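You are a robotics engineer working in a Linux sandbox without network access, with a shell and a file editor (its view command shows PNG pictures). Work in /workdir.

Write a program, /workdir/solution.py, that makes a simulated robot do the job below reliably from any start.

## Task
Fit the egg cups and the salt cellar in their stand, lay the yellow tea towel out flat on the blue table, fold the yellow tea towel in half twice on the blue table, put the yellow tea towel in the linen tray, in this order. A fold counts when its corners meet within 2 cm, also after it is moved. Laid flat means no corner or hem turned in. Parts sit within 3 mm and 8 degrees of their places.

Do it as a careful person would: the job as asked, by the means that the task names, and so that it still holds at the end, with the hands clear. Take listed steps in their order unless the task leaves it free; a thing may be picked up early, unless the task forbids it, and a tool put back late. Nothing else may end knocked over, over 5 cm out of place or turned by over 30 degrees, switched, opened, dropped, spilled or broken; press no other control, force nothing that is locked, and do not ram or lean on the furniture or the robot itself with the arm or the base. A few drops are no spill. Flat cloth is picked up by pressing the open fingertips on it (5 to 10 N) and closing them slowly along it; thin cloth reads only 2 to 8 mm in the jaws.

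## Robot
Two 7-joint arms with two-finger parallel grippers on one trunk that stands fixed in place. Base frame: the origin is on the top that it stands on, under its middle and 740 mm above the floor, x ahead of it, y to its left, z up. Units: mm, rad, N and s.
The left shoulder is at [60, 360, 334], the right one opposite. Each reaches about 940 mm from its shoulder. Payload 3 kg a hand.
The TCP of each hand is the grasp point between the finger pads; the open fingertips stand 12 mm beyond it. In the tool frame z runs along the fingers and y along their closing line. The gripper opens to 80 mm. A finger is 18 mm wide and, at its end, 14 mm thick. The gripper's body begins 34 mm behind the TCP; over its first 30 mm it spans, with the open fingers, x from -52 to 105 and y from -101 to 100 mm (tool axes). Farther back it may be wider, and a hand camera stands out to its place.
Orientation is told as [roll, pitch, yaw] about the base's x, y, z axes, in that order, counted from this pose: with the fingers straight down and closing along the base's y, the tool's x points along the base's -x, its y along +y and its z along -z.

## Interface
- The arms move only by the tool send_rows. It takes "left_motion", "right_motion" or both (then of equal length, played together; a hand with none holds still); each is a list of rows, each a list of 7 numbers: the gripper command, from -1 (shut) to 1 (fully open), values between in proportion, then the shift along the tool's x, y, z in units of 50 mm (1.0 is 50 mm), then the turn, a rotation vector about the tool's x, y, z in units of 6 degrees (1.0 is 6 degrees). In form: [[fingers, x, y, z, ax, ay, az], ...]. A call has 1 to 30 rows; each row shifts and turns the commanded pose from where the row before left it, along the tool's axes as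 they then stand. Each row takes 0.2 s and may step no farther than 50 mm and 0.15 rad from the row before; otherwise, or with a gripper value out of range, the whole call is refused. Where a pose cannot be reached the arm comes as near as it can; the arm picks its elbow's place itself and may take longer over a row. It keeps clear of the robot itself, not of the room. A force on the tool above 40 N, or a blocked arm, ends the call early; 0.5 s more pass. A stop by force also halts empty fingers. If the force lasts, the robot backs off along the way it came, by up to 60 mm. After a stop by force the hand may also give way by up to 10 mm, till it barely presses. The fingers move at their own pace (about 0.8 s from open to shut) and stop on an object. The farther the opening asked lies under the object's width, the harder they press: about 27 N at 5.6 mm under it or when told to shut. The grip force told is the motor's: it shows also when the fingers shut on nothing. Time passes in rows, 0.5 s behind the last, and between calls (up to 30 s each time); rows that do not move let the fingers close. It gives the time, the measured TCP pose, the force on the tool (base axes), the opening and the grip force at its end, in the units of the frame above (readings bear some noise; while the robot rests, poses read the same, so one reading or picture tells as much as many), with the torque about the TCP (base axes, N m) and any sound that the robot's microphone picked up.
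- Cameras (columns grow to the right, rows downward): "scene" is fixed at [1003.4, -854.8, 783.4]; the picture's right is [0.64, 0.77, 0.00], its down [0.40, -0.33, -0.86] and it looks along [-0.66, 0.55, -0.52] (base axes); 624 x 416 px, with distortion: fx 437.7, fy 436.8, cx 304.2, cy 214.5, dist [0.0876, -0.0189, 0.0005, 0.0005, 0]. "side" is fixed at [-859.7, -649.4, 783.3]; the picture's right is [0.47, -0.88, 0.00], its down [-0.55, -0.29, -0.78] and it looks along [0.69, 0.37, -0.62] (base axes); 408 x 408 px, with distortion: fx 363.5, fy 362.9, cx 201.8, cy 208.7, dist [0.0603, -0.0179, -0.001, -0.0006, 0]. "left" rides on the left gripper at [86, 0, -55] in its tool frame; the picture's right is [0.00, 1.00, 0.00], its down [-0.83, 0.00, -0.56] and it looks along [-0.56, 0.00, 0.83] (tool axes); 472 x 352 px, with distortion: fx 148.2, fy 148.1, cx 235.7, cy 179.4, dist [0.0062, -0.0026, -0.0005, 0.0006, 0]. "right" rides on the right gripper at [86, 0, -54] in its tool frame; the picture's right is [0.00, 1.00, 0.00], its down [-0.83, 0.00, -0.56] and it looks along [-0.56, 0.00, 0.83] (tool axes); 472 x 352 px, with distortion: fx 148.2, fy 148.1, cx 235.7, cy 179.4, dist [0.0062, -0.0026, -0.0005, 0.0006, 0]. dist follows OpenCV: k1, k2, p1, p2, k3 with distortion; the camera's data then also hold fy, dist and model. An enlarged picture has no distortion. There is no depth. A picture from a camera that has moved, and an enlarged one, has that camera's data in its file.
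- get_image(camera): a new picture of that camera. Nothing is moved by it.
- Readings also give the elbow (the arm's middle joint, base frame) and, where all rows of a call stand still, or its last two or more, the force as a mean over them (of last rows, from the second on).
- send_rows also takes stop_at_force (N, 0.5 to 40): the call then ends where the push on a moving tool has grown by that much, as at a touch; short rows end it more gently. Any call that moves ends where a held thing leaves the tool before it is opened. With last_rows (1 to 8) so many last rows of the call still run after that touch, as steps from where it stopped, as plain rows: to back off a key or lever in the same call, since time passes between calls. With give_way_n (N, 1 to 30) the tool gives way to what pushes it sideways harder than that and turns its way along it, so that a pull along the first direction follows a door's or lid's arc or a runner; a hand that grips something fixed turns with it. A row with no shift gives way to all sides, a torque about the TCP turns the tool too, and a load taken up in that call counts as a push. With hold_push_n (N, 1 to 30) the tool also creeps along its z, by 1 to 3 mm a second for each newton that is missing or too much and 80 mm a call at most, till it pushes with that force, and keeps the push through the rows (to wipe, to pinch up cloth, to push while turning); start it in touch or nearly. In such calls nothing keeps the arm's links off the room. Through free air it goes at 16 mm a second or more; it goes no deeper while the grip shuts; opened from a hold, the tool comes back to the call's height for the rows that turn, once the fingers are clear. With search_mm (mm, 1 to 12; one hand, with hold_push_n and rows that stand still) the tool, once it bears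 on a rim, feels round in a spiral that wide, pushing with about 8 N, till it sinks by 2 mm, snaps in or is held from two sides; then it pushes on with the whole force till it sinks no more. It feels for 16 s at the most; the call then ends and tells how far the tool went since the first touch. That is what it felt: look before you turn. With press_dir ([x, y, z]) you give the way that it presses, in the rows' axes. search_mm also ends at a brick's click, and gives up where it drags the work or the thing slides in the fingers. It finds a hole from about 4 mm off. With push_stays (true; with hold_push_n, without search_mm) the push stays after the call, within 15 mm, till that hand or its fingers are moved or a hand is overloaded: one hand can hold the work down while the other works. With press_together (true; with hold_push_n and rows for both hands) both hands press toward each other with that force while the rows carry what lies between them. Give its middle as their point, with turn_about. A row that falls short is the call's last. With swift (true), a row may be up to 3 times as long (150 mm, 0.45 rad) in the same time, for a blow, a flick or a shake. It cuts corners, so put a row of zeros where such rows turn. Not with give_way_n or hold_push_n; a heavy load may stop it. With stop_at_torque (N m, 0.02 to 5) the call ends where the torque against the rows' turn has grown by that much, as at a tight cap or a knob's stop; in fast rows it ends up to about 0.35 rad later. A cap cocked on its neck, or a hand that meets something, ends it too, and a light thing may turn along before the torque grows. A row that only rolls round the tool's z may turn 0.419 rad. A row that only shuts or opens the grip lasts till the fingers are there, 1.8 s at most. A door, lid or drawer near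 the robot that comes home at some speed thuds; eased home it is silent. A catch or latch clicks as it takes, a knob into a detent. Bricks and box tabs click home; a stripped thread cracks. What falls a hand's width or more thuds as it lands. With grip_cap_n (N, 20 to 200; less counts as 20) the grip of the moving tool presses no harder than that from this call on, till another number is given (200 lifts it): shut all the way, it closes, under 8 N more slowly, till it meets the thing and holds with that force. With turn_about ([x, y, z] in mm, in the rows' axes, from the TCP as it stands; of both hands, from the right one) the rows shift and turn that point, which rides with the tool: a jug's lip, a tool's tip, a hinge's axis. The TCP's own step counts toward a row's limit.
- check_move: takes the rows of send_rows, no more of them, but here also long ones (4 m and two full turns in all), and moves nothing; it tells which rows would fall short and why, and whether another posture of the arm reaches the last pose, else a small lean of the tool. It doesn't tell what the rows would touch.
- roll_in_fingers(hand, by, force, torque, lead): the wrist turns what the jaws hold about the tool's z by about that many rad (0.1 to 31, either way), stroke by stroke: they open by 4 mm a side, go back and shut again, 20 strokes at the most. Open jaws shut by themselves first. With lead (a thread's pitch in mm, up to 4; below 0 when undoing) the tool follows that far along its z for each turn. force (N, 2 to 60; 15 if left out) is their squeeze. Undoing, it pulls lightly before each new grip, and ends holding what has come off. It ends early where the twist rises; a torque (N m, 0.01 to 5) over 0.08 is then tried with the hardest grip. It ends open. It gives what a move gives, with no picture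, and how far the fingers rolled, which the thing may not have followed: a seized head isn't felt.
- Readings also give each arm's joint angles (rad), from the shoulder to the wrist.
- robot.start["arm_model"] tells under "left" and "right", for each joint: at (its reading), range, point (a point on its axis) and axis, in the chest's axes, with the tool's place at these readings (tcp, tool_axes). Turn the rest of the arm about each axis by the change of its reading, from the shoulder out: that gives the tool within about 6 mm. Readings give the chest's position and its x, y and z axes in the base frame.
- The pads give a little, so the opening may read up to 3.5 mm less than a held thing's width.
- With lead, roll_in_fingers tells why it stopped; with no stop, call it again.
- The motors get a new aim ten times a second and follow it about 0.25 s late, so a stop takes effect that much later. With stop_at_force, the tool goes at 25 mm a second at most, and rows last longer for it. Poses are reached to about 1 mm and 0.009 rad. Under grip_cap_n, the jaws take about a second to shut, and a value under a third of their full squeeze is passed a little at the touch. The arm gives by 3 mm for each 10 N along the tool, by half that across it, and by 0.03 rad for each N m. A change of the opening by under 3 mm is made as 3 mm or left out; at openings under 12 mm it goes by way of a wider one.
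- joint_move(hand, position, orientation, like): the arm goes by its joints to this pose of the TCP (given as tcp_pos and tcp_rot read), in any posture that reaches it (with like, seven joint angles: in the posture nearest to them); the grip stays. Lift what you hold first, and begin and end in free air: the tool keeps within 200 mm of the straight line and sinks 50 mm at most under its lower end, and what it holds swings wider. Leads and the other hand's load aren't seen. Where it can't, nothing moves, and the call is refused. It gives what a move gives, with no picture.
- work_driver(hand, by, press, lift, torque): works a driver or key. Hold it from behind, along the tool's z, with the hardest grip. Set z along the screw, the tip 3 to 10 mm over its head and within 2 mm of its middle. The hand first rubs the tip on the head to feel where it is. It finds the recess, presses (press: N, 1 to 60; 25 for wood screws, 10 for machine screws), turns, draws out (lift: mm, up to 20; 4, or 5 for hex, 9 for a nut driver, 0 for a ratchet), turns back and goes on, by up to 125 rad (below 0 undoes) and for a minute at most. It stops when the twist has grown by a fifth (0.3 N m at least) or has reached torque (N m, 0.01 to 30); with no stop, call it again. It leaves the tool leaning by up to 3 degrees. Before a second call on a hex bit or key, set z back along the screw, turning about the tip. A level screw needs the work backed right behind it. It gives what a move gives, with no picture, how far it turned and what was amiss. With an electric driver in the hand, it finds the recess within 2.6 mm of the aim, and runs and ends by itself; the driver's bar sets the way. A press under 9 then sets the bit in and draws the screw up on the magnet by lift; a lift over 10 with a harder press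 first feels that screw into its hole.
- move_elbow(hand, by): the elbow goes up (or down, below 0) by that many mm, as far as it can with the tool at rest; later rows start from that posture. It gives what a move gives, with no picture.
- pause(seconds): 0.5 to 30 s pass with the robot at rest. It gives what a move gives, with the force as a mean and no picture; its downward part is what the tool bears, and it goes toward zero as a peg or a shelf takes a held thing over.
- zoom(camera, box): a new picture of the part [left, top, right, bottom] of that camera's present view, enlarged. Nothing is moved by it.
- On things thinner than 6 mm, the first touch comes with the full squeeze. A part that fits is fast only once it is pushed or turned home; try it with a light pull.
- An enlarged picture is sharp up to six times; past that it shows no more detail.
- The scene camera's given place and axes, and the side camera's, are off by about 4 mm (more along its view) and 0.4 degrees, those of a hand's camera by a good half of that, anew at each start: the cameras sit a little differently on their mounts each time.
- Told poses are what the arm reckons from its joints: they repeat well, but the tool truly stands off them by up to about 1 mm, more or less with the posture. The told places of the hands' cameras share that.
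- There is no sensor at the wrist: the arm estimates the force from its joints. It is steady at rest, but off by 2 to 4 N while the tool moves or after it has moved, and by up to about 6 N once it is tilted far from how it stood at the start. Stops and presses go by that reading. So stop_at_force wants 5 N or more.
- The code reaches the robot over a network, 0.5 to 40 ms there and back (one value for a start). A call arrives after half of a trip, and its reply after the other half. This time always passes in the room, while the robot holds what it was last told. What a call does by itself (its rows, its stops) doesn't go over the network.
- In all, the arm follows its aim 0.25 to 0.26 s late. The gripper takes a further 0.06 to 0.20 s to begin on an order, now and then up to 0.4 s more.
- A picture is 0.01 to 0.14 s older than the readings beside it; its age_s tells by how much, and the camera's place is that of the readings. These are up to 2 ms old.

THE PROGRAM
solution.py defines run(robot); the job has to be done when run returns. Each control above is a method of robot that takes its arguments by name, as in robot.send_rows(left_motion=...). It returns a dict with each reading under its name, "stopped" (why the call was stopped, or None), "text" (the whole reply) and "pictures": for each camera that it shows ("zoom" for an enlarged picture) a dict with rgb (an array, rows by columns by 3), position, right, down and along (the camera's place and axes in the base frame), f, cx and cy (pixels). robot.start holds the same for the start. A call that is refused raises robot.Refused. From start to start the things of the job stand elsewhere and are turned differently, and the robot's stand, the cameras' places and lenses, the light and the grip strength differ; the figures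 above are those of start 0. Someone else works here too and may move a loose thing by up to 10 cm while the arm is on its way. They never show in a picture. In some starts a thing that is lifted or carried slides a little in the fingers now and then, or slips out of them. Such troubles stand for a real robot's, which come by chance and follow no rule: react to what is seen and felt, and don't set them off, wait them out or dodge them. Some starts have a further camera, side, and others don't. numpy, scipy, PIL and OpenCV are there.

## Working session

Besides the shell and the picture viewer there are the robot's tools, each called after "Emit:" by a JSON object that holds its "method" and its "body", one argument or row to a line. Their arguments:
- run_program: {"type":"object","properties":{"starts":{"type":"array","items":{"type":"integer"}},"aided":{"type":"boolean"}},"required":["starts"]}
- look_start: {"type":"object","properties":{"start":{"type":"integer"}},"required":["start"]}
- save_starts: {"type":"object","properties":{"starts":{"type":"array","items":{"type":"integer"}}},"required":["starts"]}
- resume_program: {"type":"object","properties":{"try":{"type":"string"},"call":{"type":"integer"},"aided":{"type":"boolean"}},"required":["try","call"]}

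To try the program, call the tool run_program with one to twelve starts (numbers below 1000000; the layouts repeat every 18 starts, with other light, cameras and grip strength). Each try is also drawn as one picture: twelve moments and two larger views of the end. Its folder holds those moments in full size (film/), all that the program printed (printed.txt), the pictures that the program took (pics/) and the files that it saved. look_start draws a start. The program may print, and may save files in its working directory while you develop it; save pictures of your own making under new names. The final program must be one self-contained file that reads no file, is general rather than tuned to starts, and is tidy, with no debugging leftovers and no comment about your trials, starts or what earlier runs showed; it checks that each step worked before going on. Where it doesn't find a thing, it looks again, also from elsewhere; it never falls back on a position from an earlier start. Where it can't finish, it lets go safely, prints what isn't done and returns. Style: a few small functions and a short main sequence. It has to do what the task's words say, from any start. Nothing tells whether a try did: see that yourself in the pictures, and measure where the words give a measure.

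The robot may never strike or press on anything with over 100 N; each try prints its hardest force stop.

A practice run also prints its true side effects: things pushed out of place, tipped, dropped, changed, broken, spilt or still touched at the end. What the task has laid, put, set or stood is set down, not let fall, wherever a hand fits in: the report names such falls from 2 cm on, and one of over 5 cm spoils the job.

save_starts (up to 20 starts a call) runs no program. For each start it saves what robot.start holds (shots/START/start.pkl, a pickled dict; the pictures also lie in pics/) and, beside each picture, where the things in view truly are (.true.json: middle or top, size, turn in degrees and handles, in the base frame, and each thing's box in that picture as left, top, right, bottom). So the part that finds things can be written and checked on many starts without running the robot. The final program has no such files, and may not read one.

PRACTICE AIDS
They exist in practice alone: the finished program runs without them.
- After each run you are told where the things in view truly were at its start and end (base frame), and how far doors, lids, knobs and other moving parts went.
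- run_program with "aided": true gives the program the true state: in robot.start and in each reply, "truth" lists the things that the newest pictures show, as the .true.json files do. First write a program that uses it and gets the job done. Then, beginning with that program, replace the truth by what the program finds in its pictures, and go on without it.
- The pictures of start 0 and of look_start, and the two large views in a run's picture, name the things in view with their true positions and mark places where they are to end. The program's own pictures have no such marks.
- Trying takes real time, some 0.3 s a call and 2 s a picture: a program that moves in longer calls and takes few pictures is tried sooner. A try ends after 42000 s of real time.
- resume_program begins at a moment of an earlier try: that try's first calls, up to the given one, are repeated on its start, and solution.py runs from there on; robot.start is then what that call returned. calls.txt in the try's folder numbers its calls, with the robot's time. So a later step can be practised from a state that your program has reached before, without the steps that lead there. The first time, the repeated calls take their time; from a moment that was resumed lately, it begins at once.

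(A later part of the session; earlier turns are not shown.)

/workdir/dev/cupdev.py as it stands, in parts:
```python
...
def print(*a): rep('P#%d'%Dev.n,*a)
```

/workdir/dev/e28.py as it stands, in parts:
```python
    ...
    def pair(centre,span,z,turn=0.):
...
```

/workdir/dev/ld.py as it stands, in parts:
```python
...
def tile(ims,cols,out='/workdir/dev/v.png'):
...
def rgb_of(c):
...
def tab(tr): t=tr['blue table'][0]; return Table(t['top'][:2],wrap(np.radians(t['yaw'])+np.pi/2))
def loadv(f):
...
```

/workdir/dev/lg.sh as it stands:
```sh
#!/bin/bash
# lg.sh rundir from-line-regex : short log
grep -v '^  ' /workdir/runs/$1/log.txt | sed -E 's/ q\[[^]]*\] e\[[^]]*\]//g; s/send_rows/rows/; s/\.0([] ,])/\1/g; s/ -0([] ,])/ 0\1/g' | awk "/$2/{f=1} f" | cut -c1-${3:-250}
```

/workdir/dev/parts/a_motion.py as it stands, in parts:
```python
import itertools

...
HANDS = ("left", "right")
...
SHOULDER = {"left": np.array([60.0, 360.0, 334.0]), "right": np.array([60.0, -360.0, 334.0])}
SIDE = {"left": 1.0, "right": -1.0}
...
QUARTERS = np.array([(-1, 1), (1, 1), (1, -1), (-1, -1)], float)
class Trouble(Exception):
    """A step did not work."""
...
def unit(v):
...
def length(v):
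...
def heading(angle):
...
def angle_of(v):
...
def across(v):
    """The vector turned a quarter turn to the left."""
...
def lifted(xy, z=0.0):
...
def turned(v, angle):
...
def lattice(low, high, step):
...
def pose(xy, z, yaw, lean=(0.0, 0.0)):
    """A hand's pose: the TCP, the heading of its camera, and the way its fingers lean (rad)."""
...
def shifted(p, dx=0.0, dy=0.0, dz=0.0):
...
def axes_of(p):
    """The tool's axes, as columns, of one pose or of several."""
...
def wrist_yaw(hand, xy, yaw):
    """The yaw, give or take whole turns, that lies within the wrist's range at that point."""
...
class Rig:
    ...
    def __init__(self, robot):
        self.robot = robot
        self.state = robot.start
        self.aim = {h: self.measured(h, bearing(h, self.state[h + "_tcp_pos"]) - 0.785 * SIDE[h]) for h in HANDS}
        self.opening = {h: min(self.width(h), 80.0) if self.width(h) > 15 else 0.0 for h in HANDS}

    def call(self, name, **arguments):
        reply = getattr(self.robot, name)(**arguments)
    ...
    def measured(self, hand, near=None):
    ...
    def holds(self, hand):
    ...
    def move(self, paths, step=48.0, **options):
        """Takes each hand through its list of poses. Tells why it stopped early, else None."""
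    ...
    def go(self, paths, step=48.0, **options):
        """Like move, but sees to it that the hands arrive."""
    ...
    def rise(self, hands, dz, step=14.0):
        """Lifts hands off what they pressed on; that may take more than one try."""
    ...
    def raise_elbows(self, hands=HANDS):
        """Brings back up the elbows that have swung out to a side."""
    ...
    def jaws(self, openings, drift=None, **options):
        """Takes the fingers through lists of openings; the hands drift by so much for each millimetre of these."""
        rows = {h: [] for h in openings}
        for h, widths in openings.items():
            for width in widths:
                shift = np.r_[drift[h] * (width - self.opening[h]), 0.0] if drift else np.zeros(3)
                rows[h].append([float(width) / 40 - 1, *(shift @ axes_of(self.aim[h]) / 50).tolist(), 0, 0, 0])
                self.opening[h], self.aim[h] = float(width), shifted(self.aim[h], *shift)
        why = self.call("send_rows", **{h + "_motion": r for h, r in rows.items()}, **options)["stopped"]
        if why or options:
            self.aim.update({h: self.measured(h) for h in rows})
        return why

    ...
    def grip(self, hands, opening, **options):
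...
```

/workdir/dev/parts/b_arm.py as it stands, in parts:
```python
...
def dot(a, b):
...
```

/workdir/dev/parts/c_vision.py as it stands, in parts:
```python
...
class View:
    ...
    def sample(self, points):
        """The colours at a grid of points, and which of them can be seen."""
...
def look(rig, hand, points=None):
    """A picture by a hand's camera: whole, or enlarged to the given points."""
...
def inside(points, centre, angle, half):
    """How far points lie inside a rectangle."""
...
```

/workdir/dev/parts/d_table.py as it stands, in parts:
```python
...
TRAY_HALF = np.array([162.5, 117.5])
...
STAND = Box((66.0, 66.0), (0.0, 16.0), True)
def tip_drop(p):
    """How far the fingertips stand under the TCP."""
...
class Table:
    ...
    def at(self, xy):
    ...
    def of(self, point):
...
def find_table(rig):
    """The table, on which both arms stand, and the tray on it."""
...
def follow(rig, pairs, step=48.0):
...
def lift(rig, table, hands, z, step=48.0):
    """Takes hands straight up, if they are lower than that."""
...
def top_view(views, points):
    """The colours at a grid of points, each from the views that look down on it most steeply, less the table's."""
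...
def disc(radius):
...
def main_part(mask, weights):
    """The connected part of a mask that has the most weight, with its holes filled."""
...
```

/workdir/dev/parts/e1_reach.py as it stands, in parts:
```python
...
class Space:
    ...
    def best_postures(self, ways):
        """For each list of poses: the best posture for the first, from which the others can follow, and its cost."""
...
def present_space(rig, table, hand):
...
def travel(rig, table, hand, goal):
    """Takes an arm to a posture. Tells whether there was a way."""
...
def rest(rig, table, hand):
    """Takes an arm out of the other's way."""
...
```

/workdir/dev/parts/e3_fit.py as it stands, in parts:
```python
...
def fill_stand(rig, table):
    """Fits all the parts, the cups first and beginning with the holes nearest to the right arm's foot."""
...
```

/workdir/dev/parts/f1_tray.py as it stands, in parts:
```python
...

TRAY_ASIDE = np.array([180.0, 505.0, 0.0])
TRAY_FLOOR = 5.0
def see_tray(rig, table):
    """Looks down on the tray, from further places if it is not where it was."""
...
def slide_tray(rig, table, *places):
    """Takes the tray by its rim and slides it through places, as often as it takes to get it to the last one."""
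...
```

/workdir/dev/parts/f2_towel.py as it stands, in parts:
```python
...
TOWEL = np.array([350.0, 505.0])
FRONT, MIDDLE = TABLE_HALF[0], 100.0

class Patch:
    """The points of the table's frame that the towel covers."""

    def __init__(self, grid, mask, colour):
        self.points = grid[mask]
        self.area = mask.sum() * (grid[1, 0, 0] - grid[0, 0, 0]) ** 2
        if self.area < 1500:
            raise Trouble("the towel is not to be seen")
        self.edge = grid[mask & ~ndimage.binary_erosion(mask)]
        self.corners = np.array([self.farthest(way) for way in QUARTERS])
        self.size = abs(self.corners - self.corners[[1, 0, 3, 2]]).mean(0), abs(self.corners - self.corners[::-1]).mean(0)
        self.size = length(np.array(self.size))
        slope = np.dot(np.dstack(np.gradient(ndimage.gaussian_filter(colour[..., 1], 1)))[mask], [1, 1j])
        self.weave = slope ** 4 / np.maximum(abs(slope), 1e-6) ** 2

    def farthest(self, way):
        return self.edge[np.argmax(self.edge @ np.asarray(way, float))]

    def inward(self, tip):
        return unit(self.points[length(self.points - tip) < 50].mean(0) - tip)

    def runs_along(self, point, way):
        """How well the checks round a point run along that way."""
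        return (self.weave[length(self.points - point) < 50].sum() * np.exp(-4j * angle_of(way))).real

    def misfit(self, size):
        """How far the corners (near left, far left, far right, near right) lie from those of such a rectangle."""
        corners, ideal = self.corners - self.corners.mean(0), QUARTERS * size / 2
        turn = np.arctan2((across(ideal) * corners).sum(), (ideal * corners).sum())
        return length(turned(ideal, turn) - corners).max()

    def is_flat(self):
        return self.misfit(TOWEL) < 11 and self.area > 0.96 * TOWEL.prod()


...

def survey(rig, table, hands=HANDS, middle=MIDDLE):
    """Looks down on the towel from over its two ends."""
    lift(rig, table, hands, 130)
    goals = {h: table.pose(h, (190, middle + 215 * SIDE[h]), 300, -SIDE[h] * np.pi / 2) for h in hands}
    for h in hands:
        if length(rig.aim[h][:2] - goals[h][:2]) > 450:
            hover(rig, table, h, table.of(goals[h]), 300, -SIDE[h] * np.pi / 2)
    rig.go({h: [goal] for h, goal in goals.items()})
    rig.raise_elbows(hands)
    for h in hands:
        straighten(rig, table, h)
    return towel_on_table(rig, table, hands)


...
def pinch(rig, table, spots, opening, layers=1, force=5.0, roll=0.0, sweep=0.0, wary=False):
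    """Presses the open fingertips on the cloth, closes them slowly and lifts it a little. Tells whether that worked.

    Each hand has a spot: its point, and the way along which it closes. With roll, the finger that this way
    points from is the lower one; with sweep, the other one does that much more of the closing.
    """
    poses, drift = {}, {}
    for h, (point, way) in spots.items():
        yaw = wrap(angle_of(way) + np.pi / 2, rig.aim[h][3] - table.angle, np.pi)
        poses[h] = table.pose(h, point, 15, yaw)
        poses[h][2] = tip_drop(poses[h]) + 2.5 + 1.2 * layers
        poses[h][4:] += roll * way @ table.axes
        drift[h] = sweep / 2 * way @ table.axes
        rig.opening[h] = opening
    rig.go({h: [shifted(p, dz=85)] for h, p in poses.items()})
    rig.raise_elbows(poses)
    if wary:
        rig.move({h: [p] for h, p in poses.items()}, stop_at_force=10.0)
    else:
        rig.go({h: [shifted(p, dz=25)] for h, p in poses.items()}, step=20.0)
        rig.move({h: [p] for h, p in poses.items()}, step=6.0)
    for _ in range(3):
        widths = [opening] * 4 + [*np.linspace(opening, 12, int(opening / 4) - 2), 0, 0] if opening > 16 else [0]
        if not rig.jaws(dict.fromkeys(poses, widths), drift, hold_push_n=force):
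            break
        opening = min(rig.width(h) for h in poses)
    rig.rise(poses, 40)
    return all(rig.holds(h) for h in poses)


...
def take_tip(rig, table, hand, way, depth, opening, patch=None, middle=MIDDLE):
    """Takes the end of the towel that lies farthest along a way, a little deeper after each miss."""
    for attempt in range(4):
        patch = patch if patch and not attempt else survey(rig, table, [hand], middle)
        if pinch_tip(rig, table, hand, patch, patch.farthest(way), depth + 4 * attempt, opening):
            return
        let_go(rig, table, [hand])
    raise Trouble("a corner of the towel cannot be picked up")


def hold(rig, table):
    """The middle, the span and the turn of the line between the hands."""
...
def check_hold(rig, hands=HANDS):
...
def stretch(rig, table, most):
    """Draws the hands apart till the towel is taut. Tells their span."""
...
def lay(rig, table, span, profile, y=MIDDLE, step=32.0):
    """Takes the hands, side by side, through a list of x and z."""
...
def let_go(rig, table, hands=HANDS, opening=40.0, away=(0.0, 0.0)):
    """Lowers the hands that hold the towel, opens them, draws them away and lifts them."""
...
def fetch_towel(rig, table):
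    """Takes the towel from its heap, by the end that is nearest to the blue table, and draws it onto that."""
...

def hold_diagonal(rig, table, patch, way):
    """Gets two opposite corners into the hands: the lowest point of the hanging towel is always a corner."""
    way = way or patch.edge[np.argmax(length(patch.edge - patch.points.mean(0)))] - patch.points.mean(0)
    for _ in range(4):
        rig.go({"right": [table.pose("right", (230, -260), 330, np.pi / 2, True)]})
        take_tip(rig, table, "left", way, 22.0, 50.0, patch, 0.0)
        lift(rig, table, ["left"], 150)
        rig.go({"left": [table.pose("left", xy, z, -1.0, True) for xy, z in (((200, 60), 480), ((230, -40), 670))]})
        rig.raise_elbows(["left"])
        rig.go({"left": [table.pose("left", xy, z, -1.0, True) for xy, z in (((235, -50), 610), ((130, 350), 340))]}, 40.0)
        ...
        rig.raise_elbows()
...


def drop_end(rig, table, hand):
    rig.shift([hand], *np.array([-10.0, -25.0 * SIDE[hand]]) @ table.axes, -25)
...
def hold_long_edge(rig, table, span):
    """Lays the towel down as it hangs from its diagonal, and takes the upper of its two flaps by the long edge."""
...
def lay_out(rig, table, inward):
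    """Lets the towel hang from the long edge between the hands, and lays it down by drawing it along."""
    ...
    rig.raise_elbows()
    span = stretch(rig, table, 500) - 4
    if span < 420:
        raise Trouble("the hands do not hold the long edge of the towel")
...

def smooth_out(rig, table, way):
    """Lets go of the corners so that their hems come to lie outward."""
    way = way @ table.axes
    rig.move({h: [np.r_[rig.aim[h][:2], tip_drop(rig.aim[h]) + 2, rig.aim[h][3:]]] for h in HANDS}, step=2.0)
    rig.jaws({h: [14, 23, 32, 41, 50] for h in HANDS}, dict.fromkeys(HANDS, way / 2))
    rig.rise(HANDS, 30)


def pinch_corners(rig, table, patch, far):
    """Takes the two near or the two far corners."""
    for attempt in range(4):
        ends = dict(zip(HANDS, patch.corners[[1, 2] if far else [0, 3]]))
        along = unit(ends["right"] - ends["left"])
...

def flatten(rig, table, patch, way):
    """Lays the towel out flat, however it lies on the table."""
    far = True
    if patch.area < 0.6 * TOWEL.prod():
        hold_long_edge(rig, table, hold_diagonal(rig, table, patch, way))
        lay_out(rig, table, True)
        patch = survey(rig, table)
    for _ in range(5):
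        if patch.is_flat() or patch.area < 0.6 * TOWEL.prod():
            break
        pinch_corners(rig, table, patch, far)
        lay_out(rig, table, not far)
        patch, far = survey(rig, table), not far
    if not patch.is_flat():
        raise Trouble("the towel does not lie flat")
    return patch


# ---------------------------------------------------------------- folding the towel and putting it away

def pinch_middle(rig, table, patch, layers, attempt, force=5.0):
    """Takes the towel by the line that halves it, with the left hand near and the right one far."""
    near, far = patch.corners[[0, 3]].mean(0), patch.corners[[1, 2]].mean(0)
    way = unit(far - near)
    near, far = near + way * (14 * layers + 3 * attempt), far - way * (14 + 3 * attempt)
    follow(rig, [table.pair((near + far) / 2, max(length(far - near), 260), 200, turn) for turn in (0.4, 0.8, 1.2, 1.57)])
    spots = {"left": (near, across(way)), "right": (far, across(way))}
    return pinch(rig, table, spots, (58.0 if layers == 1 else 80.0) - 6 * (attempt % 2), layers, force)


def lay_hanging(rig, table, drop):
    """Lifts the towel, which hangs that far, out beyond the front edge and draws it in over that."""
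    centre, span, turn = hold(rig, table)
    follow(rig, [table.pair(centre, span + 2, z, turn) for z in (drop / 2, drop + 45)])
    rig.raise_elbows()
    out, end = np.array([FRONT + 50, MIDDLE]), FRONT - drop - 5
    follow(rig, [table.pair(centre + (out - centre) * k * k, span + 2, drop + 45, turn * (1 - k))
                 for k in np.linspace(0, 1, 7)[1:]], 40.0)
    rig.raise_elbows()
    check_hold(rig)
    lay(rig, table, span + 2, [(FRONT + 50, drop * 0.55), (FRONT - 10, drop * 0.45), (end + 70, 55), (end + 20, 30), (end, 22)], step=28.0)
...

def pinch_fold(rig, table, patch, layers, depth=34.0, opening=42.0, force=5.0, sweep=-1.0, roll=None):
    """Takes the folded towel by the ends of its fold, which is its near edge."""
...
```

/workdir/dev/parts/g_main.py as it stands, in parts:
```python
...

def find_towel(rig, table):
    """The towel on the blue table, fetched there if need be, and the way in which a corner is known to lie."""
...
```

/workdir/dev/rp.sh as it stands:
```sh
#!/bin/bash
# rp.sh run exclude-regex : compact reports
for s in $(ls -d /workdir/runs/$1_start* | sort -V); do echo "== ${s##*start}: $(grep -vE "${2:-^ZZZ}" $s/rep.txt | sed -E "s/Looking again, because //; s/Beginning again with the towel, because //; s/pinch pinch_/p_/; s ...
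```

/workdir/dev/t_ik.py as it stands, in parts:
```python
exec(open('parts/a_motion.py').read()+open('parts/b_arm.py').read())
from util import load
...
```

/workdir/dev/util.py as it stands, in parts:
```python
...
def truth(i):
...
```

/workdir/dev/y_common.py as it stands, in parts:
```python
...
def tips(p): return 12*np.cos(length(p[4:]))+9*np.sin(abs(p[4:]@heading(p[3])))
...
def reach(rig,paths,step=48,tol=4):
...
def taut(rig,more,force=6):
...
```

```bash
cd /workdir/runs; sed -n '256,259p' 029_start113/calls.txt | cut -c1-150; grep -E '^#25[5-8] ' 029_start113/log.txt | cut -c1-120; head -c 600 045_start113/calls.txt; ../dev/lg.sh 045_start113 '#' 170 | sed -n '6,8p;32,40p'
```

```text
256 414.4 s send_rows
257 414.5 s zoom
258 414.5 s zoom
259 416.2 s send_rows
#255 send_rows t 412.7 l [6.9 336.8 128.3 -90.1 -0.2 0.0] F[2,-2,0] w29.6/0.0 q[-0.05,0.16,0.05,2.48,-0.02,0.5,-2.35] e[
#256 send_rows t 414.4 l [189.9 315.0 297.8 -90.2 -0.4 -0.1] F[2,-3,-3] w29.6/0.0 q[0.09,0.21,0.16,1.89,-0.04,1.05,-2.09
#257 s49_flatten_l
#258 s50_flatten_r
1 5.7 s joint_move
2 10.1 s joint_move
3 10.1 s zoom
4 20.8 s joint_move
5 22.8 s joint_move
6 22.8 s check_move
7 22.8 s zoom
8 24.4 s send_rows
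9 26.1 s send_rows
10 29.2 s send_rows
11 29.9 s send_rows
12 31.4 s send_rows
13 32.1 s send_rows
14 33.5 s send_rows
15 33.5 s zoom
16 35.7 s joint_move
17 35.7 s check_move
18 35.8 s zoom
19 36.9 s send_rows
20 39.2 s send_rows
21 40.8 s send_rows
22 42.1 s send_rows
23 44.5 s joint_move
24 46.0 s joint_move
25 46.0 s check_move
26 46.0 s zoom
27 46.0 s zoom
28 47.4 s send_rows
29 47.4 s zoom
30 48.3 s send_rows
31 50.2 s send_rows
32 51.1 s send_REP before #5 0.22 top 64 [256,105,284,56] [[35,-33,1],[-4,64,1],[273,127,1],[220,144,11]]
corners [[35,-33,1],[-4,64,1],[273,127,1],[220,144,11]]
#6 rows t 390.2 l [-4.2 283.8 106.7 -89.8 0.5 0.1] F[1,-2,1] w0.0/21.1 r [144.1 42.9 106.7 90.5 -0.2 -0.2] F[0,0,0] w0.0/20.7 
#30 rows t 429.8 l [66.9 115.4 96.4 -90.2 0 0] F[1,-2,-1] w0.0/21.1 r [268.7 -186 99.3 89.9 0 -0.2] F[1,1,-1] w0.0/21.3 
#31 rows t 432.9 l [119.6 106.8 101.1 -90.2 -0.1 0] F[1,-2,-1] w0.0/20.9 r [99.1 -144.1 104.4 89.6 0 -21.2] F[1,1,-1] w0.0/21.8 
#32 rows t 433.8 l [129 105.1 103.8 -90.2 -0.1 0] F[2,0,0] w0.0/21.1 r [57.9 -134.1 105.8 90 -0.1 -26.2] F[2,0,-1] w0.0/21.3 
#33 rows t 434.5 l [129.1 105.1 103.7 -90.2 0 0] F[2,1,0] w0.0/21.3 r [58.3 -134.1 105.9 90 -0.1 -26.1] F[2,0,-1] w0.0/21.6 
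Traceback (most recent call last):
<run_path>.Trouble: a hand cannot get to its place

REP EXC #33 Trouble('a hand cannot get to its place') ['stroke', 'go']
REAL 752
```

```bash
cd /workdir/dev && cat > pat.py <<'EOF'
from ld import *
import util
ims=[]
for s,ns in ((115,(57,58)),(113,(70,71)),(111,(70,71))):
    T=tab({t['name']:[t] for t in util.truth(s%18)}); V=[loadv(glob.glob(f'/workdir/runs/029_start{s}/s{n}_*.png')[0]) for n in ns]
    g=lattice((-20,-180),(390,390),1.3); tot=0;W=1e-12
    for v,st,tr in V:
        P=lifted(T.at(g),2.); c,seen=v.sample(P); w=(seen*unit(v.position-P)[...,2]**60)[...,None]; tot=tot+w*rgb_of(c); W=W+w
    ims.append((tot/W).astype(np.uint8))
tile(ims,3)
EOF
python3 pat.py
```

```text
(no output)
```

View /workdir/dev/v.png

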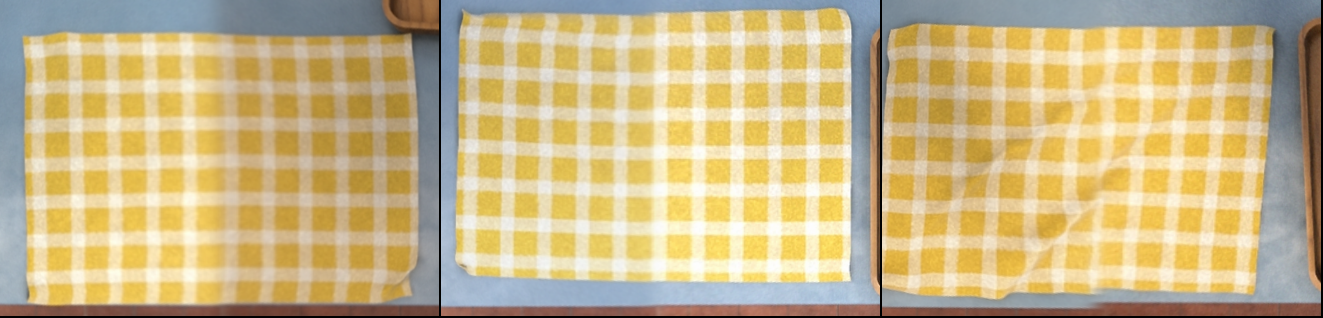

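```bash
cd /workdir/dev && cp -r parts parts_029 && python3 - <<'EOF'
s=open('parts/f2_towel.py').read()
def between(a,b,new):
    global s
    i=s.index(a); j=s.index(b,i) if b else len(s); s=s[:i]+new+s[j:]
def rp(a,b):
    global s
    assert s.count(a)==1,a; s=s.replace(a,b)
between('class Patch:','    def inward(','''class Patch:
    """The points of the table's frame that the towel covers. Corners go: near left, far left, far right, near right."""

    def __init__(self, grid, mask, colour):
        self.points = grid[mask]
        self.area = mask.sum() * (grid[1, 0, 0] - grid[0, 0, 0]) ** 2
        if self.area < 1500:
            raise Trouble("the towel is not to be seen")
        self.edge = grid[mask & ~ndimage.binary_erosion(mask)]
        self.tips = np.array([self.farthest(way) for way in QUARTERS])
        self.turn = angle_of(across(self.tips[2:].sum(0) - self.tips[:2].sum(0)))
        self.corners = np.array([self.corner(tip, way) for tip, way in zip(self.tips, QUARTERS)])
        self.near, self.far = self.corners[[0, 3]].mean(0), self.corners[[1, 2]].mean(0)
        slope = np.dot(np.dstack(np.gradient(ndimage.gaussian_filter(colour[..., 1], 1)))[mask], [1, 1j])
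        self.weave = slope ** 4 / np.maximum(abs(slope), 1e-6) ** 2

    def farthest(self, way, foot=None):
        """The end that lies farthest along a way; given an arm's foot, within that arm's reach."""
        beyond = 0.0 if foot is None else np.maximum(0, abs(length(self.edge - foot) - 470) - 280)
        return self.edge[np.argmax(self.edge @ unit(way) - 3 * beyond)]

    def corner(self, tip, way):
        """Where the two edges beside a tip would meet."""
        local = turned(self.edge - tip, -self.turn) * way
        beside = (local > -20) & (abs(local[:, ::-1] + 55) < 30)
        return tip + turned(way * (local * beside).sum(0) / np.maximum(beside.sum(0), 1), self.turn)

''')
between('        """How far the corners (near left','def survey(','''        """How far the corners lie from those of such a rectangle."""
        corners, ideal = self.corners - self.corners.mean(0), QUARTERS * size / 2
        turn = np.arctan2((across(ideal) * corners).sum(), (ideal * corners).sum())
        return length(turned(ideal, turn) - corners).max()

    def is_flat(self, slack):
        whole = length(self.tips - self.corners).max() < 10 + 2 * slack and self.area > 0.96 * TOWEL.prod()
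        return whole and self.misfit(TOWEL) < 8 + slack


def towel_on_table(rig, table, hands=HANDS):
    """The towel, as those hands see it from where they are."""
    views = []
    for h in hands:
        y = table.of(rig.aim[h])[1]
        field = [(x, y + SIDE[h] * dy) for x in (-110, 400) for dy in (-215 if len(hands) > 1 else -290, 150)]
        views.append(look(rig, h, lifted(table.at(field))))
        views[-1].position[:2] -= turned(rig.camera_error[h], rig.aim[h][3])
    grid = lattice((-160, -330), (FRONT - 1, 560), 2.0)
    colour, seen = top_view(views, lifted(table.at(grid), 3.0))
    free = seen & (inside(grid, *table.tray, TRAY_HALF) < -5) & (inside(table.at(grid), *table.stand, STAND.half) < -8)
    yellow = (free & (colour[..., 1] > 0.6) & (colour[..., 2] > 0.25)).astype(np.uint8)
    cloth = (free & (colour[..., 1] > 0.25)).astype(np.uint8) & cv2.dilate(yellow, disc(14))
    return Patch(grid, main_part(cv2.morphologyEx(cloth, cv2.MORPH_OPEN, disc(1)), yellow), colour)


def check_cameras(rig, table):
    """Finds how far off the hands' cameras see the towel under them, from two looks with a quarter turn between."""
    first = dict(rig.aim)
    windows = {h: lifted(lattice(p[:2] - 60, p[:2] + 60, 1.0), 3.0) for h, p in first.items()}

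    def checks():
        return {h: look(rig, h, w[::20, ::20].reshape(-1, 3)).sample(w)[0][..., 1].copy() for h, w in windows.items()}

    before = checks()
    rig.go({h: [table.pose(h, table.of(p), p[2], p[3] - table.angle + np.pi / 2)] for h, p in first.items()})
    for h, after in checks().items():
        match = cv2.matchTemplate(after, before[h][14:-14, 14:-14], cv2.TM_CCOEFF_NORMED)
        weights = np.maximum(0, match - match.max() + 0.02)
        shift = turned(np.array(ndimage.center_of_mass(weights)) - 14, -first[h][3])
        if match.max() > 0.7:
            rig.camera_error[h] = -(shift + across(shift)) / 2
    rig.go({h: [p] for h, p in first.items()})


''')
rp("patch.farthest(way), depth + 4 * attempt, opening)","patch.farthest(way, table.of(SHOULDER[hand])), depth + 4 * attempt, opening)")
between('def hold_diagonal(','def drop_end(','''def hold_corners(rig, table, patch, way):
    """Gets two corners into the hands and tells their span: the lowest point of the hanging towel is always a corner."""
    for attempt in range(4):
        rig.go({"right": [table.pose("right", (230, -260), 330, np.pi / 2, True)]})
        take_tip(rig, table, "left", way, 22.0, 50.0, patch, 0.0)
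        lift(rig, table, ["left"], 150)
        rig.go({"left": [table.pose("left", xy, z, -1.0, True) for xy, z in (((200, 60), 480), ((230, -40), 670))]})
        rig.raise_elbows(["left"])
        rig.go({"left": [table.pose("left", xy, z, -1.0, True) for xy, z in (((235, -50), 610), ((130, 350), 340))]}, 40.0)
        check_hold(rig, ["left"])
        take_tip(rig, table, "right", (0.25, -1.0), 22.0, 50.0)
        lift(rig, table, ["right"], 120)
        follow(rig, [table.pair(np.array([190.0, MIDDLE]), 380, 340)])
        rig.raise_elbows()
        span = stretch(rig, table, 585)
        if span > 455:
            return span
        lay(rig, table, span - 20, [(90, 300), (300, 110)])
        let_go(rig, table)
        patch, way = survey(rig, table), (-1.0, 0.5 - attempt % 2)
    raise Trouble("two corners of the towel cannot be got")


''')
rp('''    span = stretch(rig, table, 500) - 4
    if span < 420:''','''    span = stretch(rig, table, 496) - 14
    if span < 420:''')
between('def smooth_out(','def pinch_corners(','''def smooth_out(rig, table, way):
    """Lets go of the corners and rubs their hems outward."""
    way = way @ table.axes
    rig.move({h: [np.r_[rig.aim[h][:2], tip_drop(rig.aim[h]) + 3, rig.aim[h][3:]]] for h in HANDS}, step=3.0)
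    rig.grip(HANDS, 30.0)
    rig.move({h: [shifted(p, *way * by) for by in (0, 0, 0, 0, -14, 18)] for h, p in rig.aim.items()}, step=7.0, hold_push_n=4.0)
    rig.aim.update({h: rig.measured(h) for h in HANDS})
    rig.rise(HANDS, 30)


''')
rp("patch.corners[[1, 2] if far else [0, 3]]","patch.tips[[1, 2] if far else [0, 3]]")
between('def flatten(','def pinch_fold(','''def flatten(rig, table, patch, way):
    """Lays the towel out flat, however it lies on the table."""
    span = hold_corners(rig, table, patch, way)
    if span > 520:
        hold_long_edge(rig, table, span)
    lay_out(rig, table, True)
    for slack in (0.0, 2.0, 4.0):
        patch = survey(rig, table)
        if patch.is_flat(slack):
            return patch
        if patch.area < 0.85 * TOWEL.prod() or slack == 4:
            break
        pinch_corners(rig, table, patch, True)
        lay_out(rig, table, False)
        pinch_corners(rig, table, survey(rig, table), False)
        lay_out(rig, table, True)
    raise Trouble("the towel does not lie flat")


# ---------------------------------------------------------------- folding the towel and putting it away

FOLD_MIDDLE = 28.0


def pinch_middle(rig, table, patch):
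    """Takes the flat towel by the line that halves it, with the left hand near and the right one far."""
    for attempt in range(3):
        way = unit(patch.far - patch.near)
        near, far = patch.near + way * (14 + 3 * attempt), patch.far - way * (14 + 3 * attempt)
        follow(rig, [table.pair((near + far) / 2, length(far - near), 200, turn) for turn in (0.4, 0.8, 1.2, 1.57)])
        if pinch(rig, table, {"left": (near, across(way)), "right": (far, across(way))}, 58.0 - 6 * (attempt % 2)):
            return
        let_go(rig, table)
        patch = survey(rig, table)
        if patch.misfit(TOWEL) > 14:
            break
    raise Trouble("the towel cannot be picked up by its middle")


def lay_hanging(rig, table, drop, end):
    """Lifts the towel, which hangs that far, out beyond the front edge and draws it in over that, to that point."""
    centre, span, turn = hold(rig, table)
    follow(rig, [table.pair(centre, span + 2, z, turn) for z in (drop / 2, drop + 45)])
    rig.raise_elbows()
    (x, y), out = end, np.array([FRONT + 55, end[1]])
    follow(rig, [table.pair(centre + (out - centre) * k * k, span + 2, drop + 45, turn * (1 - k))
                 for k in np.linspace(0, 1, 7)[1:]], 40.0)
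    rig.raise_elbows()
    check_hold(rig)
    lay(rig, table, span + 2, [(out[0], drop * 0.53), (FRONT - 10, drop * 0.43), (x + 70, 55), (x + 20, 30), (x, 22)], y, 28.0)
    rig.grip(HANDS, 22.0)
    rig.shift(HANDS, *np.array([-36.0, 0.0]) @ table.axes, 14, step=10.0)


def fold_once(rig, table, patch):
    """Folds the flat towel. The fold ends as its near edge, and its open edge stands a little over the table's."""
    pinch_middle(rig, table, patch)
    lay_hanging(rig, table, TOWEL[1] / 2, (FRONT - 205, FOLD_MIDDLE))
    patch = survey(rig, table, middle=FOLD_MIDDLE + 10)
    if patch.misfit(np.array([222.0, TOWEL[0]])) > 10:
        raise Trouble("the first fold is not true")
    return patch


def edge_pose(table, x, y, z, opening):
    """A pose of the right hand from beyond the front edge, with the tip of its lower finger at that point."""
    xy = table.at((FRONT + x, y))
    p = pose(xy, z, wrist_yaw("right", xy, np.pi / 2 + table.angle), -0.8 * table.axes[0])
    return shifted(p, *axes_of(p) @ [0.0, opening / 2, -12.0])


def grip_edge(rig, table, y):
    """Takes both layers of the edge that stands over, by their faces."""
    hand = "right"
    joints, costs = present_space(rig, table, hand).best_postures(edge_pose(table, 30, y, 90, 80)[None, None])
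    if not np.isfinite(costs[0]) or not travel(rig, table, hand, joints[0]):
        raise Trouble("the right arm cannot get to the table's edge")
    rig.opening[hand] = 80.0
    rig.go({hand: [edge_pose(table, 85, y, 15, 80)]})
    rig.go({hand: [edge_pose(table, x, y, -38, 80) for x in (50, 10)]}, step=15.0)
    rig.go({hand: [edge_pose(table, 10, y, 5, 80)]}, step=6.0)
    rig.jaws({hand: CLOSING}, {hand: axes_of(rig.aim[hand])[:, 1] / 2})
    check_hold(rig, [hand])


def fold_again(rig, table, patch):
    """Folds the doubled towel. A pinch would miss its lower layer, so a ridge is first raised in both from the edge."""
    way, y = unit(patch.far - patch.near), patch.far[1]
    near = patch.near + 13 * way
    grip_edge(rig, table, y)
    rig.go({"left": [table.pose("left", near, 200, 0.0)]})
    if not pinch(rig, table, {"left": (near, across(way))}, 58.0, layers=2):
        raise Trouble("the fold cannot be picked up")
    rig.go({"right": [edge_pose(table, x, y, 37, 0) for x in (2, -25)],
            "left": [shifted(rig.aim["left"], *x * table.axes[0], -3) for x in (-7, -35)]}, step=12.0)
    rig.grip(["right"], 24.0)
    rig.shift(["right"], *50 * table.axes[0], 8, step=15.0)
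    near = table.of(rig.aim["left"])
    far = near + 222 * unit((FRONT - 25, y) - near)
    rig.opening["right"] = 80.0
    rig.go({"right": [edge_pose(table, 30, y, 90, 0), table.pose("right", far + [20, 0], 80, np.pi)]})
    rig.go({"right": [table.pose("right", far, 26, np.pi)]}, step=20.0)
    rig.jaws({"right": CLOSING})
    rig.shift(["right"], dz=25)
    check_hold(rig)
    lay_hanging(rig, table, TOWEL[0] / 2, (FRONT - 165, MIDDLE))
    patch = survey(rig, table)
    if patch.misfit(TOWEL / 2) > 10:
        raise Trouble("the second fold is not true")
    return patch


''')
rp("FOLD_MIDDLE = 28.0\n","FOLD_MIDDLE = 28.0\nCLOSING = [70, 60, 50, 40, 30, 20, 12, 0, 0]\n")
between('def pinch_fold(',None,'''def pinch_fold(rig, table, patch):
    """Takes the folded towel by the ends of its fold, which is its near edge; the upper finger keeps the top layer taut."""
    along = unit(patch.corners[3] - patch.corners[0])
    inward = across(along)
    spots = {}
    for h, corner, inset in zip(HANDS, patch.corners[[0, 3]], (26, -14)):
        point = corner + along * inset
        beside = patch.edge[abs((patch.edge - point) @ along) < 10]
        spots[h] = (point + inward * (((beside - point) @ inward).min() + 13), inward)
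    rig.go({h: [table.pose(h, spots[h][0], 130, angle_of(along * SIDE[h]))] for h in HANDS})
    return pinch(rig, table, spots, 42.0, layers=4, roll=0.09, sweep=-1.5)


def load_tray(rig, table, patch):
    """Brings the tray up behind the folded towel and draws that in over the rim."""
    along = unit(patch.corners[0] - patch.corners[3])
    beside = np.r_[patch.near + across(along) * (TRAY_HALF[1] + 38), angle_of(along)]
    slide_tray(rig, table, (165.0, 455.0, 0.4), (110.0, 445.0, np.pi / 2), (70.0, 410.0, np.pi / 2), beside)
    for _ in range(3):
        patch = survey(rig, table)
        if patch.misfit(TOWEL / 2) > 12:
            raise Trouble("the towel is no longer folded true")
        if pinch_fold(rig, table, patch):
            break
        let_go(rig, table, opening=24.0)
    check_hold(rig)
    centre, angle = table.tray
    span = hold(rig, table)[1] + 2
    follow(rig, [table.pair(centre + turned((-6.0, inward), angle), span, z, angle - np.pi / 2)
                 for inward, z in ((-140, 85), (-80, 95), (20, 70), (60, 45), (78, 28))], 20.0)
    check_hold(rig)
    rig.grip(HANDS, 22.0)
    rig.rise(HANDS, 100)
''')
rp("drift[h] = sweep / 2 * way @ table.axes","drift[h] = lifted(sweep / 2 * way @ table.axes)")
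open('parts/f2_towel.py','w').write(s)

s=open('parts/a_motion.py').read()
rp("shift = np.r_[drift[h] * (width - self.opening[h]), 0.0] if drift else np.zeros(3)","shift = drift[h] * (width - self.opening[h]) if drift else np.zeros(3)")
rp("""else 0.0 for h in HANDS}
""","""else 0.0 for h in HANDS}
        self.camera_error = {h: np.zeros(2) for h in HANDS}
""")
open('parts/a_motion.py','w').write(s)
s=open('parts/f1_tray.py').read()
rp("[180.0, 505.0, 0.0]","[180.0, 538.0, 0.0]")
open('parts/f1_tray.py','w').write(s)
s=open('parts/g_main.py').read()
between('def find_towel',None,'''def find_towel(rig, table, attempt):
    """The towel on the blue table, fetched there if need be, and the way in which to look for a corner of it."""
    try:
        patch = survey(rig, table)
        if patch.area > 12000:
            return patch, heading(2.4 * attempt - 1.6)
    except Trouble:
        pass
    rest(rig, table, "left")
    fetch_towel(rig, table)
    return survey(rig, table), (1.0, 0.25)


def drop_towel(rig, table):
    """Puts down what the hands hold of the towel, well inside the table, and lifts them."""
    held = [h for h in HANDS if rig.holds(h)]
    inward = max([table.of(rig.aim[h])[0] - 170 for h in held], default=0.0)
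    if inward > 0:
        places = {h: table.of(rig.aim[h]) for h in HANDS}
        rig.move({h: [table.pose(h, xy - [x, 0], max(rig.aim[h][2], 300), rig.aim[h][3] - table.angle, True)
                      for x in (0, inward)] for h, xy in places.items()})
    with contextlib.suppress(Trouble):
        let_go(rig, table)
    rig.grip(HANDS, 40.0)
    rig.move({h: [shifted(p, dz=max(0.0, 160 - p[2]))] for h, p in rig.aim.items()}, step=24.0)


def put_towel_away(rig, table):
    """Lays the towel out, folds it twice and puts it in the tray; if anything goes wrong, it begins again."""
    for attempt in range(8):
        try:
            slide_tray(rig, table, TRAY_ASIDE)
            flatten(rig, table, *find_towel(rig, table, attempt))
            check_cameras(rig, table)
            patch = fold_once(rig, table, towel_on_table(rig, table))
            return load_tray(rig, table, fold_again(rig, table, patch))
        except Trouble as trouble:
            print("Beginning again with the towel, because", trouble)
            drop_towel(rig, table)
    raise Trouble("the towel is not folded and in the tray")


def do_job(rig):
    table = find_table(rig)
    fill_stand(rig, table)
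    see_tray(rig, table)
    home = np.r_[table.tray]
    try:
        put_towel_away(rig, table)
    finally:
        slide_tray(rig, table, (160.0, 280.0, home[2]), home)
        rest(rig, table, "left")
''')
open('parts/g_main.py','w').write(s)
s=open('parts/a_motion.py').read()
rp("import itertools","import contextlib\nimport itertools")
open('parts/a_motion.py','w').write(s)
EOF
cat m1.py; wc -l mock.py; grep -n "def \|^class" mock.py util.py
```

```text
def see_tray(rig,T): hover(rig,T,'left',np.maximum(T.tray[0],(120,0)),350,-np.pi/2)
def P(c,s):
    g=lattice((-160,-330),(374,560),2.); return Patch(g,inside(g,np.array(c),0,np.array(s)/2)>0,np.zeros(g.shape[:2]+(3,)))
@guarded
def run(robot):
    global towel_on_table
    rig=Rig(robot); T=find_table(rig); T.stand=true_stand(); home=np.r_[T.tray]; rep(S(home*[1,1,57.3])); rest(rig,T,'left')
    slide_tray(rig,T,TRAY_ASIDE); towel_on_table=lambda *a: P((190,100),(350,505)); p=survey(rig,T)
    if VAR:
        rest(rig,T,'left'); fetch_towel(rig,T); survey(rig,T); hold_long_edge(rig,T,hold_diagonal(rig,T,p,(1,.25))); lay_out(rig,T,True); survey(rig,T)
    towel_on_table=lambda *a: P((245,100),(252,350)); p=fold(rig,T,p,1)
    towel_on_table=lambda *a: P((283,100),(175,252)); p=fold(rig,T,p,2)
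    load_tray(rig,T,p); slide_tray(rig,T,(160.,250.,home[2]),home); rest(rig,T,'left')
45 mock.py
mock.py:6:class Robot:
mock.py:8:    def __init__(s):
mock.py:11:    def ax(s,h): return R.from_euler('xyz',s.st[h+'_tcp_rot']).as_matrix()@G['DOWN']
mock.py:12:    def put(s,h,p,A):
mock.py:18:    def send_rows(s,**k):
mock.py:30:    def joint_move(s,hand,position,orientation,like=None):
mock.py:33:    def move_elbow(s,**k): return dict(s.st)
mock.py:35:    def check_move(s,**k): return {'text':'ok'}
mock.py:36:    def zoom(s,camera,box): return {'pictures':{'zoom':s.get_image(camera)['pictures'][camera]},'truth':s.truth}
mock.py:37:    def get_image(s,camera):
util.py:2:def load(i): return pickle.load(open(f'/workdir/shots/{i}/start.pkl','rb'))
util.py:3:def truth(i):
util.py:9:def project(p,X):
util.py:18:def ortho(p,x0,x1,y0,y1,res,z=0):
util.py:24:def loadpic(f):
```

```bash
cd /workdir/dev && ./rp.sh 029 'ZZZ' 120 | grep -E '^== (110|112)'; grep -E 'options|NO WAY' ../runs/029_start110/log.txt | tail -3 | cut -c1-300; ./lg.sh 029_start112 'seat #.* 4 off' 150 | grep -vE '^(>>|refit)' | head -42
```

```text
== 110: survey #3 t7  [2,-1] seated 0 loose c2 c1 c2 c3 s2;seat #34 r p0.4 1 off 1 z34;seat #53 r p0.4 2 off 0 z34;seat #73 r p0.0 3 off 1 z34;set_down #88 l [200,-50];seat #109 r p0.0 4 off 1 z34;P#109 no arm can get at the salt cellar;survey #111 t128  [2,-2] seated 4 loose s1;P#111 no arm can get at the salt cellar;survey #115 t136  [2,-1] seated 4 loose s1;P#115 no arm can get at the salt cellar;survey #119 t145  [2,-1] seated 4 loose s1;P#119 no arm can get at the salt cellar;survey #121 t150  [3,0] seated 4 loose s3;P#121 no arm can get at the salt cellar;survey #123 t153  [3,0] seated 4 loose s3;P#123 no arm can get at the salt cellar;survey #127 t161  [3,0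] seated 4 loose s2;P#127 no arm can get at the salt cellar;survey #131 t171  [3,0] seated 4 loose s3;t 171;EXC #131 Trouble('not all the parts sit in their stand') ['do_job', 'fill_stand'];
== 112: survey #3 t8  [-2,-1] seated 0 loose c0 c0 c1 c1 s1;seat #22 r p0.4 1 off 1 z34;seat #56 r p0.2 2 off 1 z34;seat #79 r p0.2 3 off 1 z34;P#86 the part is not in the fingers;survey #88 t104  [-1,-1] seated 3 loose c1 s2;seat #109 r p0.2 4 off 1 z34;seat #128 r p0.2 5 off 0 z43;survey #130 t148  [0,0] seated 4 loose s20;set_down #152 r [238,-434];P#152 a hand cannot get to its place;survey #156 t178  [-1,0] seated 4 loose s18;set_down #178 r [233,-424];P#178 a hand cannot get to its place;survey #180 t207  [-1,-2] seated 4 loose s3;P#187 the part is not in the fingers;survey #189 t221  [-1,-1] seated 4 loose s5;P#196 the part is not in the fingers;survey #200 t239  [0,-2] seated 4 loose s14;P#207 the part is not in the fingers;survey #211 t261  [0,-3] seated 4 loose s15;t 261;EXC #211 Trouble('not all the parts sit in their stand') ['do_job', 'fill_stand'];
options []
options []
options []
REP seat #109 r p0.2 4 off 1 z34
options [('r', np.float64(0.2), 3, 21, True), ('r', np.float64(0.2), 3, 24, True), ('r', np.float64(0.4), 6, 24, True), ('r', np.float64(0.2), 3, 3, F
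#110 joint_mov t 132.2 r [351.6 -301.2 142.2 165 -11.2 3] F[-1,0,1] w56.2/0 
#112 s31_look_closely_r
close [0.1,0.5] [-1.3,1.2]
#113 rows t 133.3 r [343.3 -299.3 105.5 164.9 -10.9 2.9] F[-2,1,1] w52.2/0.1 
#114 rows t 135.6 r [334.7 -297.7 61.9 164.9 -10.8 2.9] F[-2,2,0] w52.2/0.1 
#115 rows t 136.8 r [334.3 -297.8 61.6 164.9 -10.9 2.9] F[-2,1,0] w22.2/42 
#116 rows t 138.1 r [351.6 -302.5 142 164.9 -10.9 2.9] F[-2,2,-1] w22.2/42.1 
took right cost 3 w 22.2
#117 joint_mov t 140.1 r [231.8 -429.9 150.1 164.9 -10.9 3] F[-1,0,0] w22.2/42 
#119 s32_refit_stand_r
edge 14 [0,-0.2] true [0.1,0.7]
#120 s33_seat_part_r
edge 12.5 [-2,0.7] true [2.5,0.1]
#121 rows t 141.5 r [235.6 -431.4 88.4 165.4 -11 3] F[0,2,0] w22.2/41.8 
#122 s34_seat_part_r
edge 14 [-1.1,-0.2] true [1.3,1]
#123 rows t 142.4 r [234.8 -432.1 81.1 165.3 -11.1 3] F[0,3,1] w22.2/42.1 
#124 rows t 144.4 r [233.9 -431.6 69.7 165 -11.2 2.7] F[-2,1,1] w22.2/41.8 
#125 rows t 145.3 r [233.9 -431.6 69.6 165 -11.2 2.7] F[-2,1,0] w34.4/0.1 
#126 rows t 146.6 r [249.7 -435.2 149.5 165 -11.2 2.7] F[-1,1,0] w34.4/0 
#127 s35_refit_stand_r
#128 s36_look_closely_r
close [0.9,1.2] [-0.1,-0.8]
REP seat #128 r p0.2 5 off 0 z43
#129 joint_mov t 148.9 r [144.7 -328.5 379.8 164.8 -0.1 -0.1] F[-1,1,1] w34.4/0 
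#130 s37_survey_parts_r
REP survey #130 t148 True stand [0,0] seated 4 loose s20
eased 0.0
options [('r', np.float64(0.2), 6, 20, True), ('r', np.float64(0.2), 9, 23, True), ('r', np.float64(0.4), 9, 23, True), ('r', np.float64(0.2), 6, 3, F
#131 joint_mov t 153.7 r [251.8 -454.7 157.8 165.2 -11.2 2.7] F[-1,1,2] w34.4/0.1 
#133 s38_look_closely_r
close [-4.7,4.3] [2.5,15.8]
#134 rows t 154.9 r [247 -435.9 122.6 165.1 -11.1 3.2] F[-1,1,0] w52.2/0 
#135 rows t 157.2 r [238 -433.6 78 165.1 -11.1 3.2] F[-1,-1,0] w52.2/0 
#136 rows t 158.3 r [237.9 -433.6 78 165.1 -11.1 3.2] F[-1,-1,0] w21.7/41.7 
#137 rows t 159.6 r [251.2 -454.3 158.3 165 -11.2 2.9] F[-2,2,0] w21.7/41.9 
took right cost 6 w 21.7
#138 joint_mov t 160.5 r [232.7 -429 149.6 165 -11 2.8] F[-2,1,0] w21.7/41.7 
#140 s39_refit_stand_r
edge 14 [0.2,0] true [-0.1,0.6]
```

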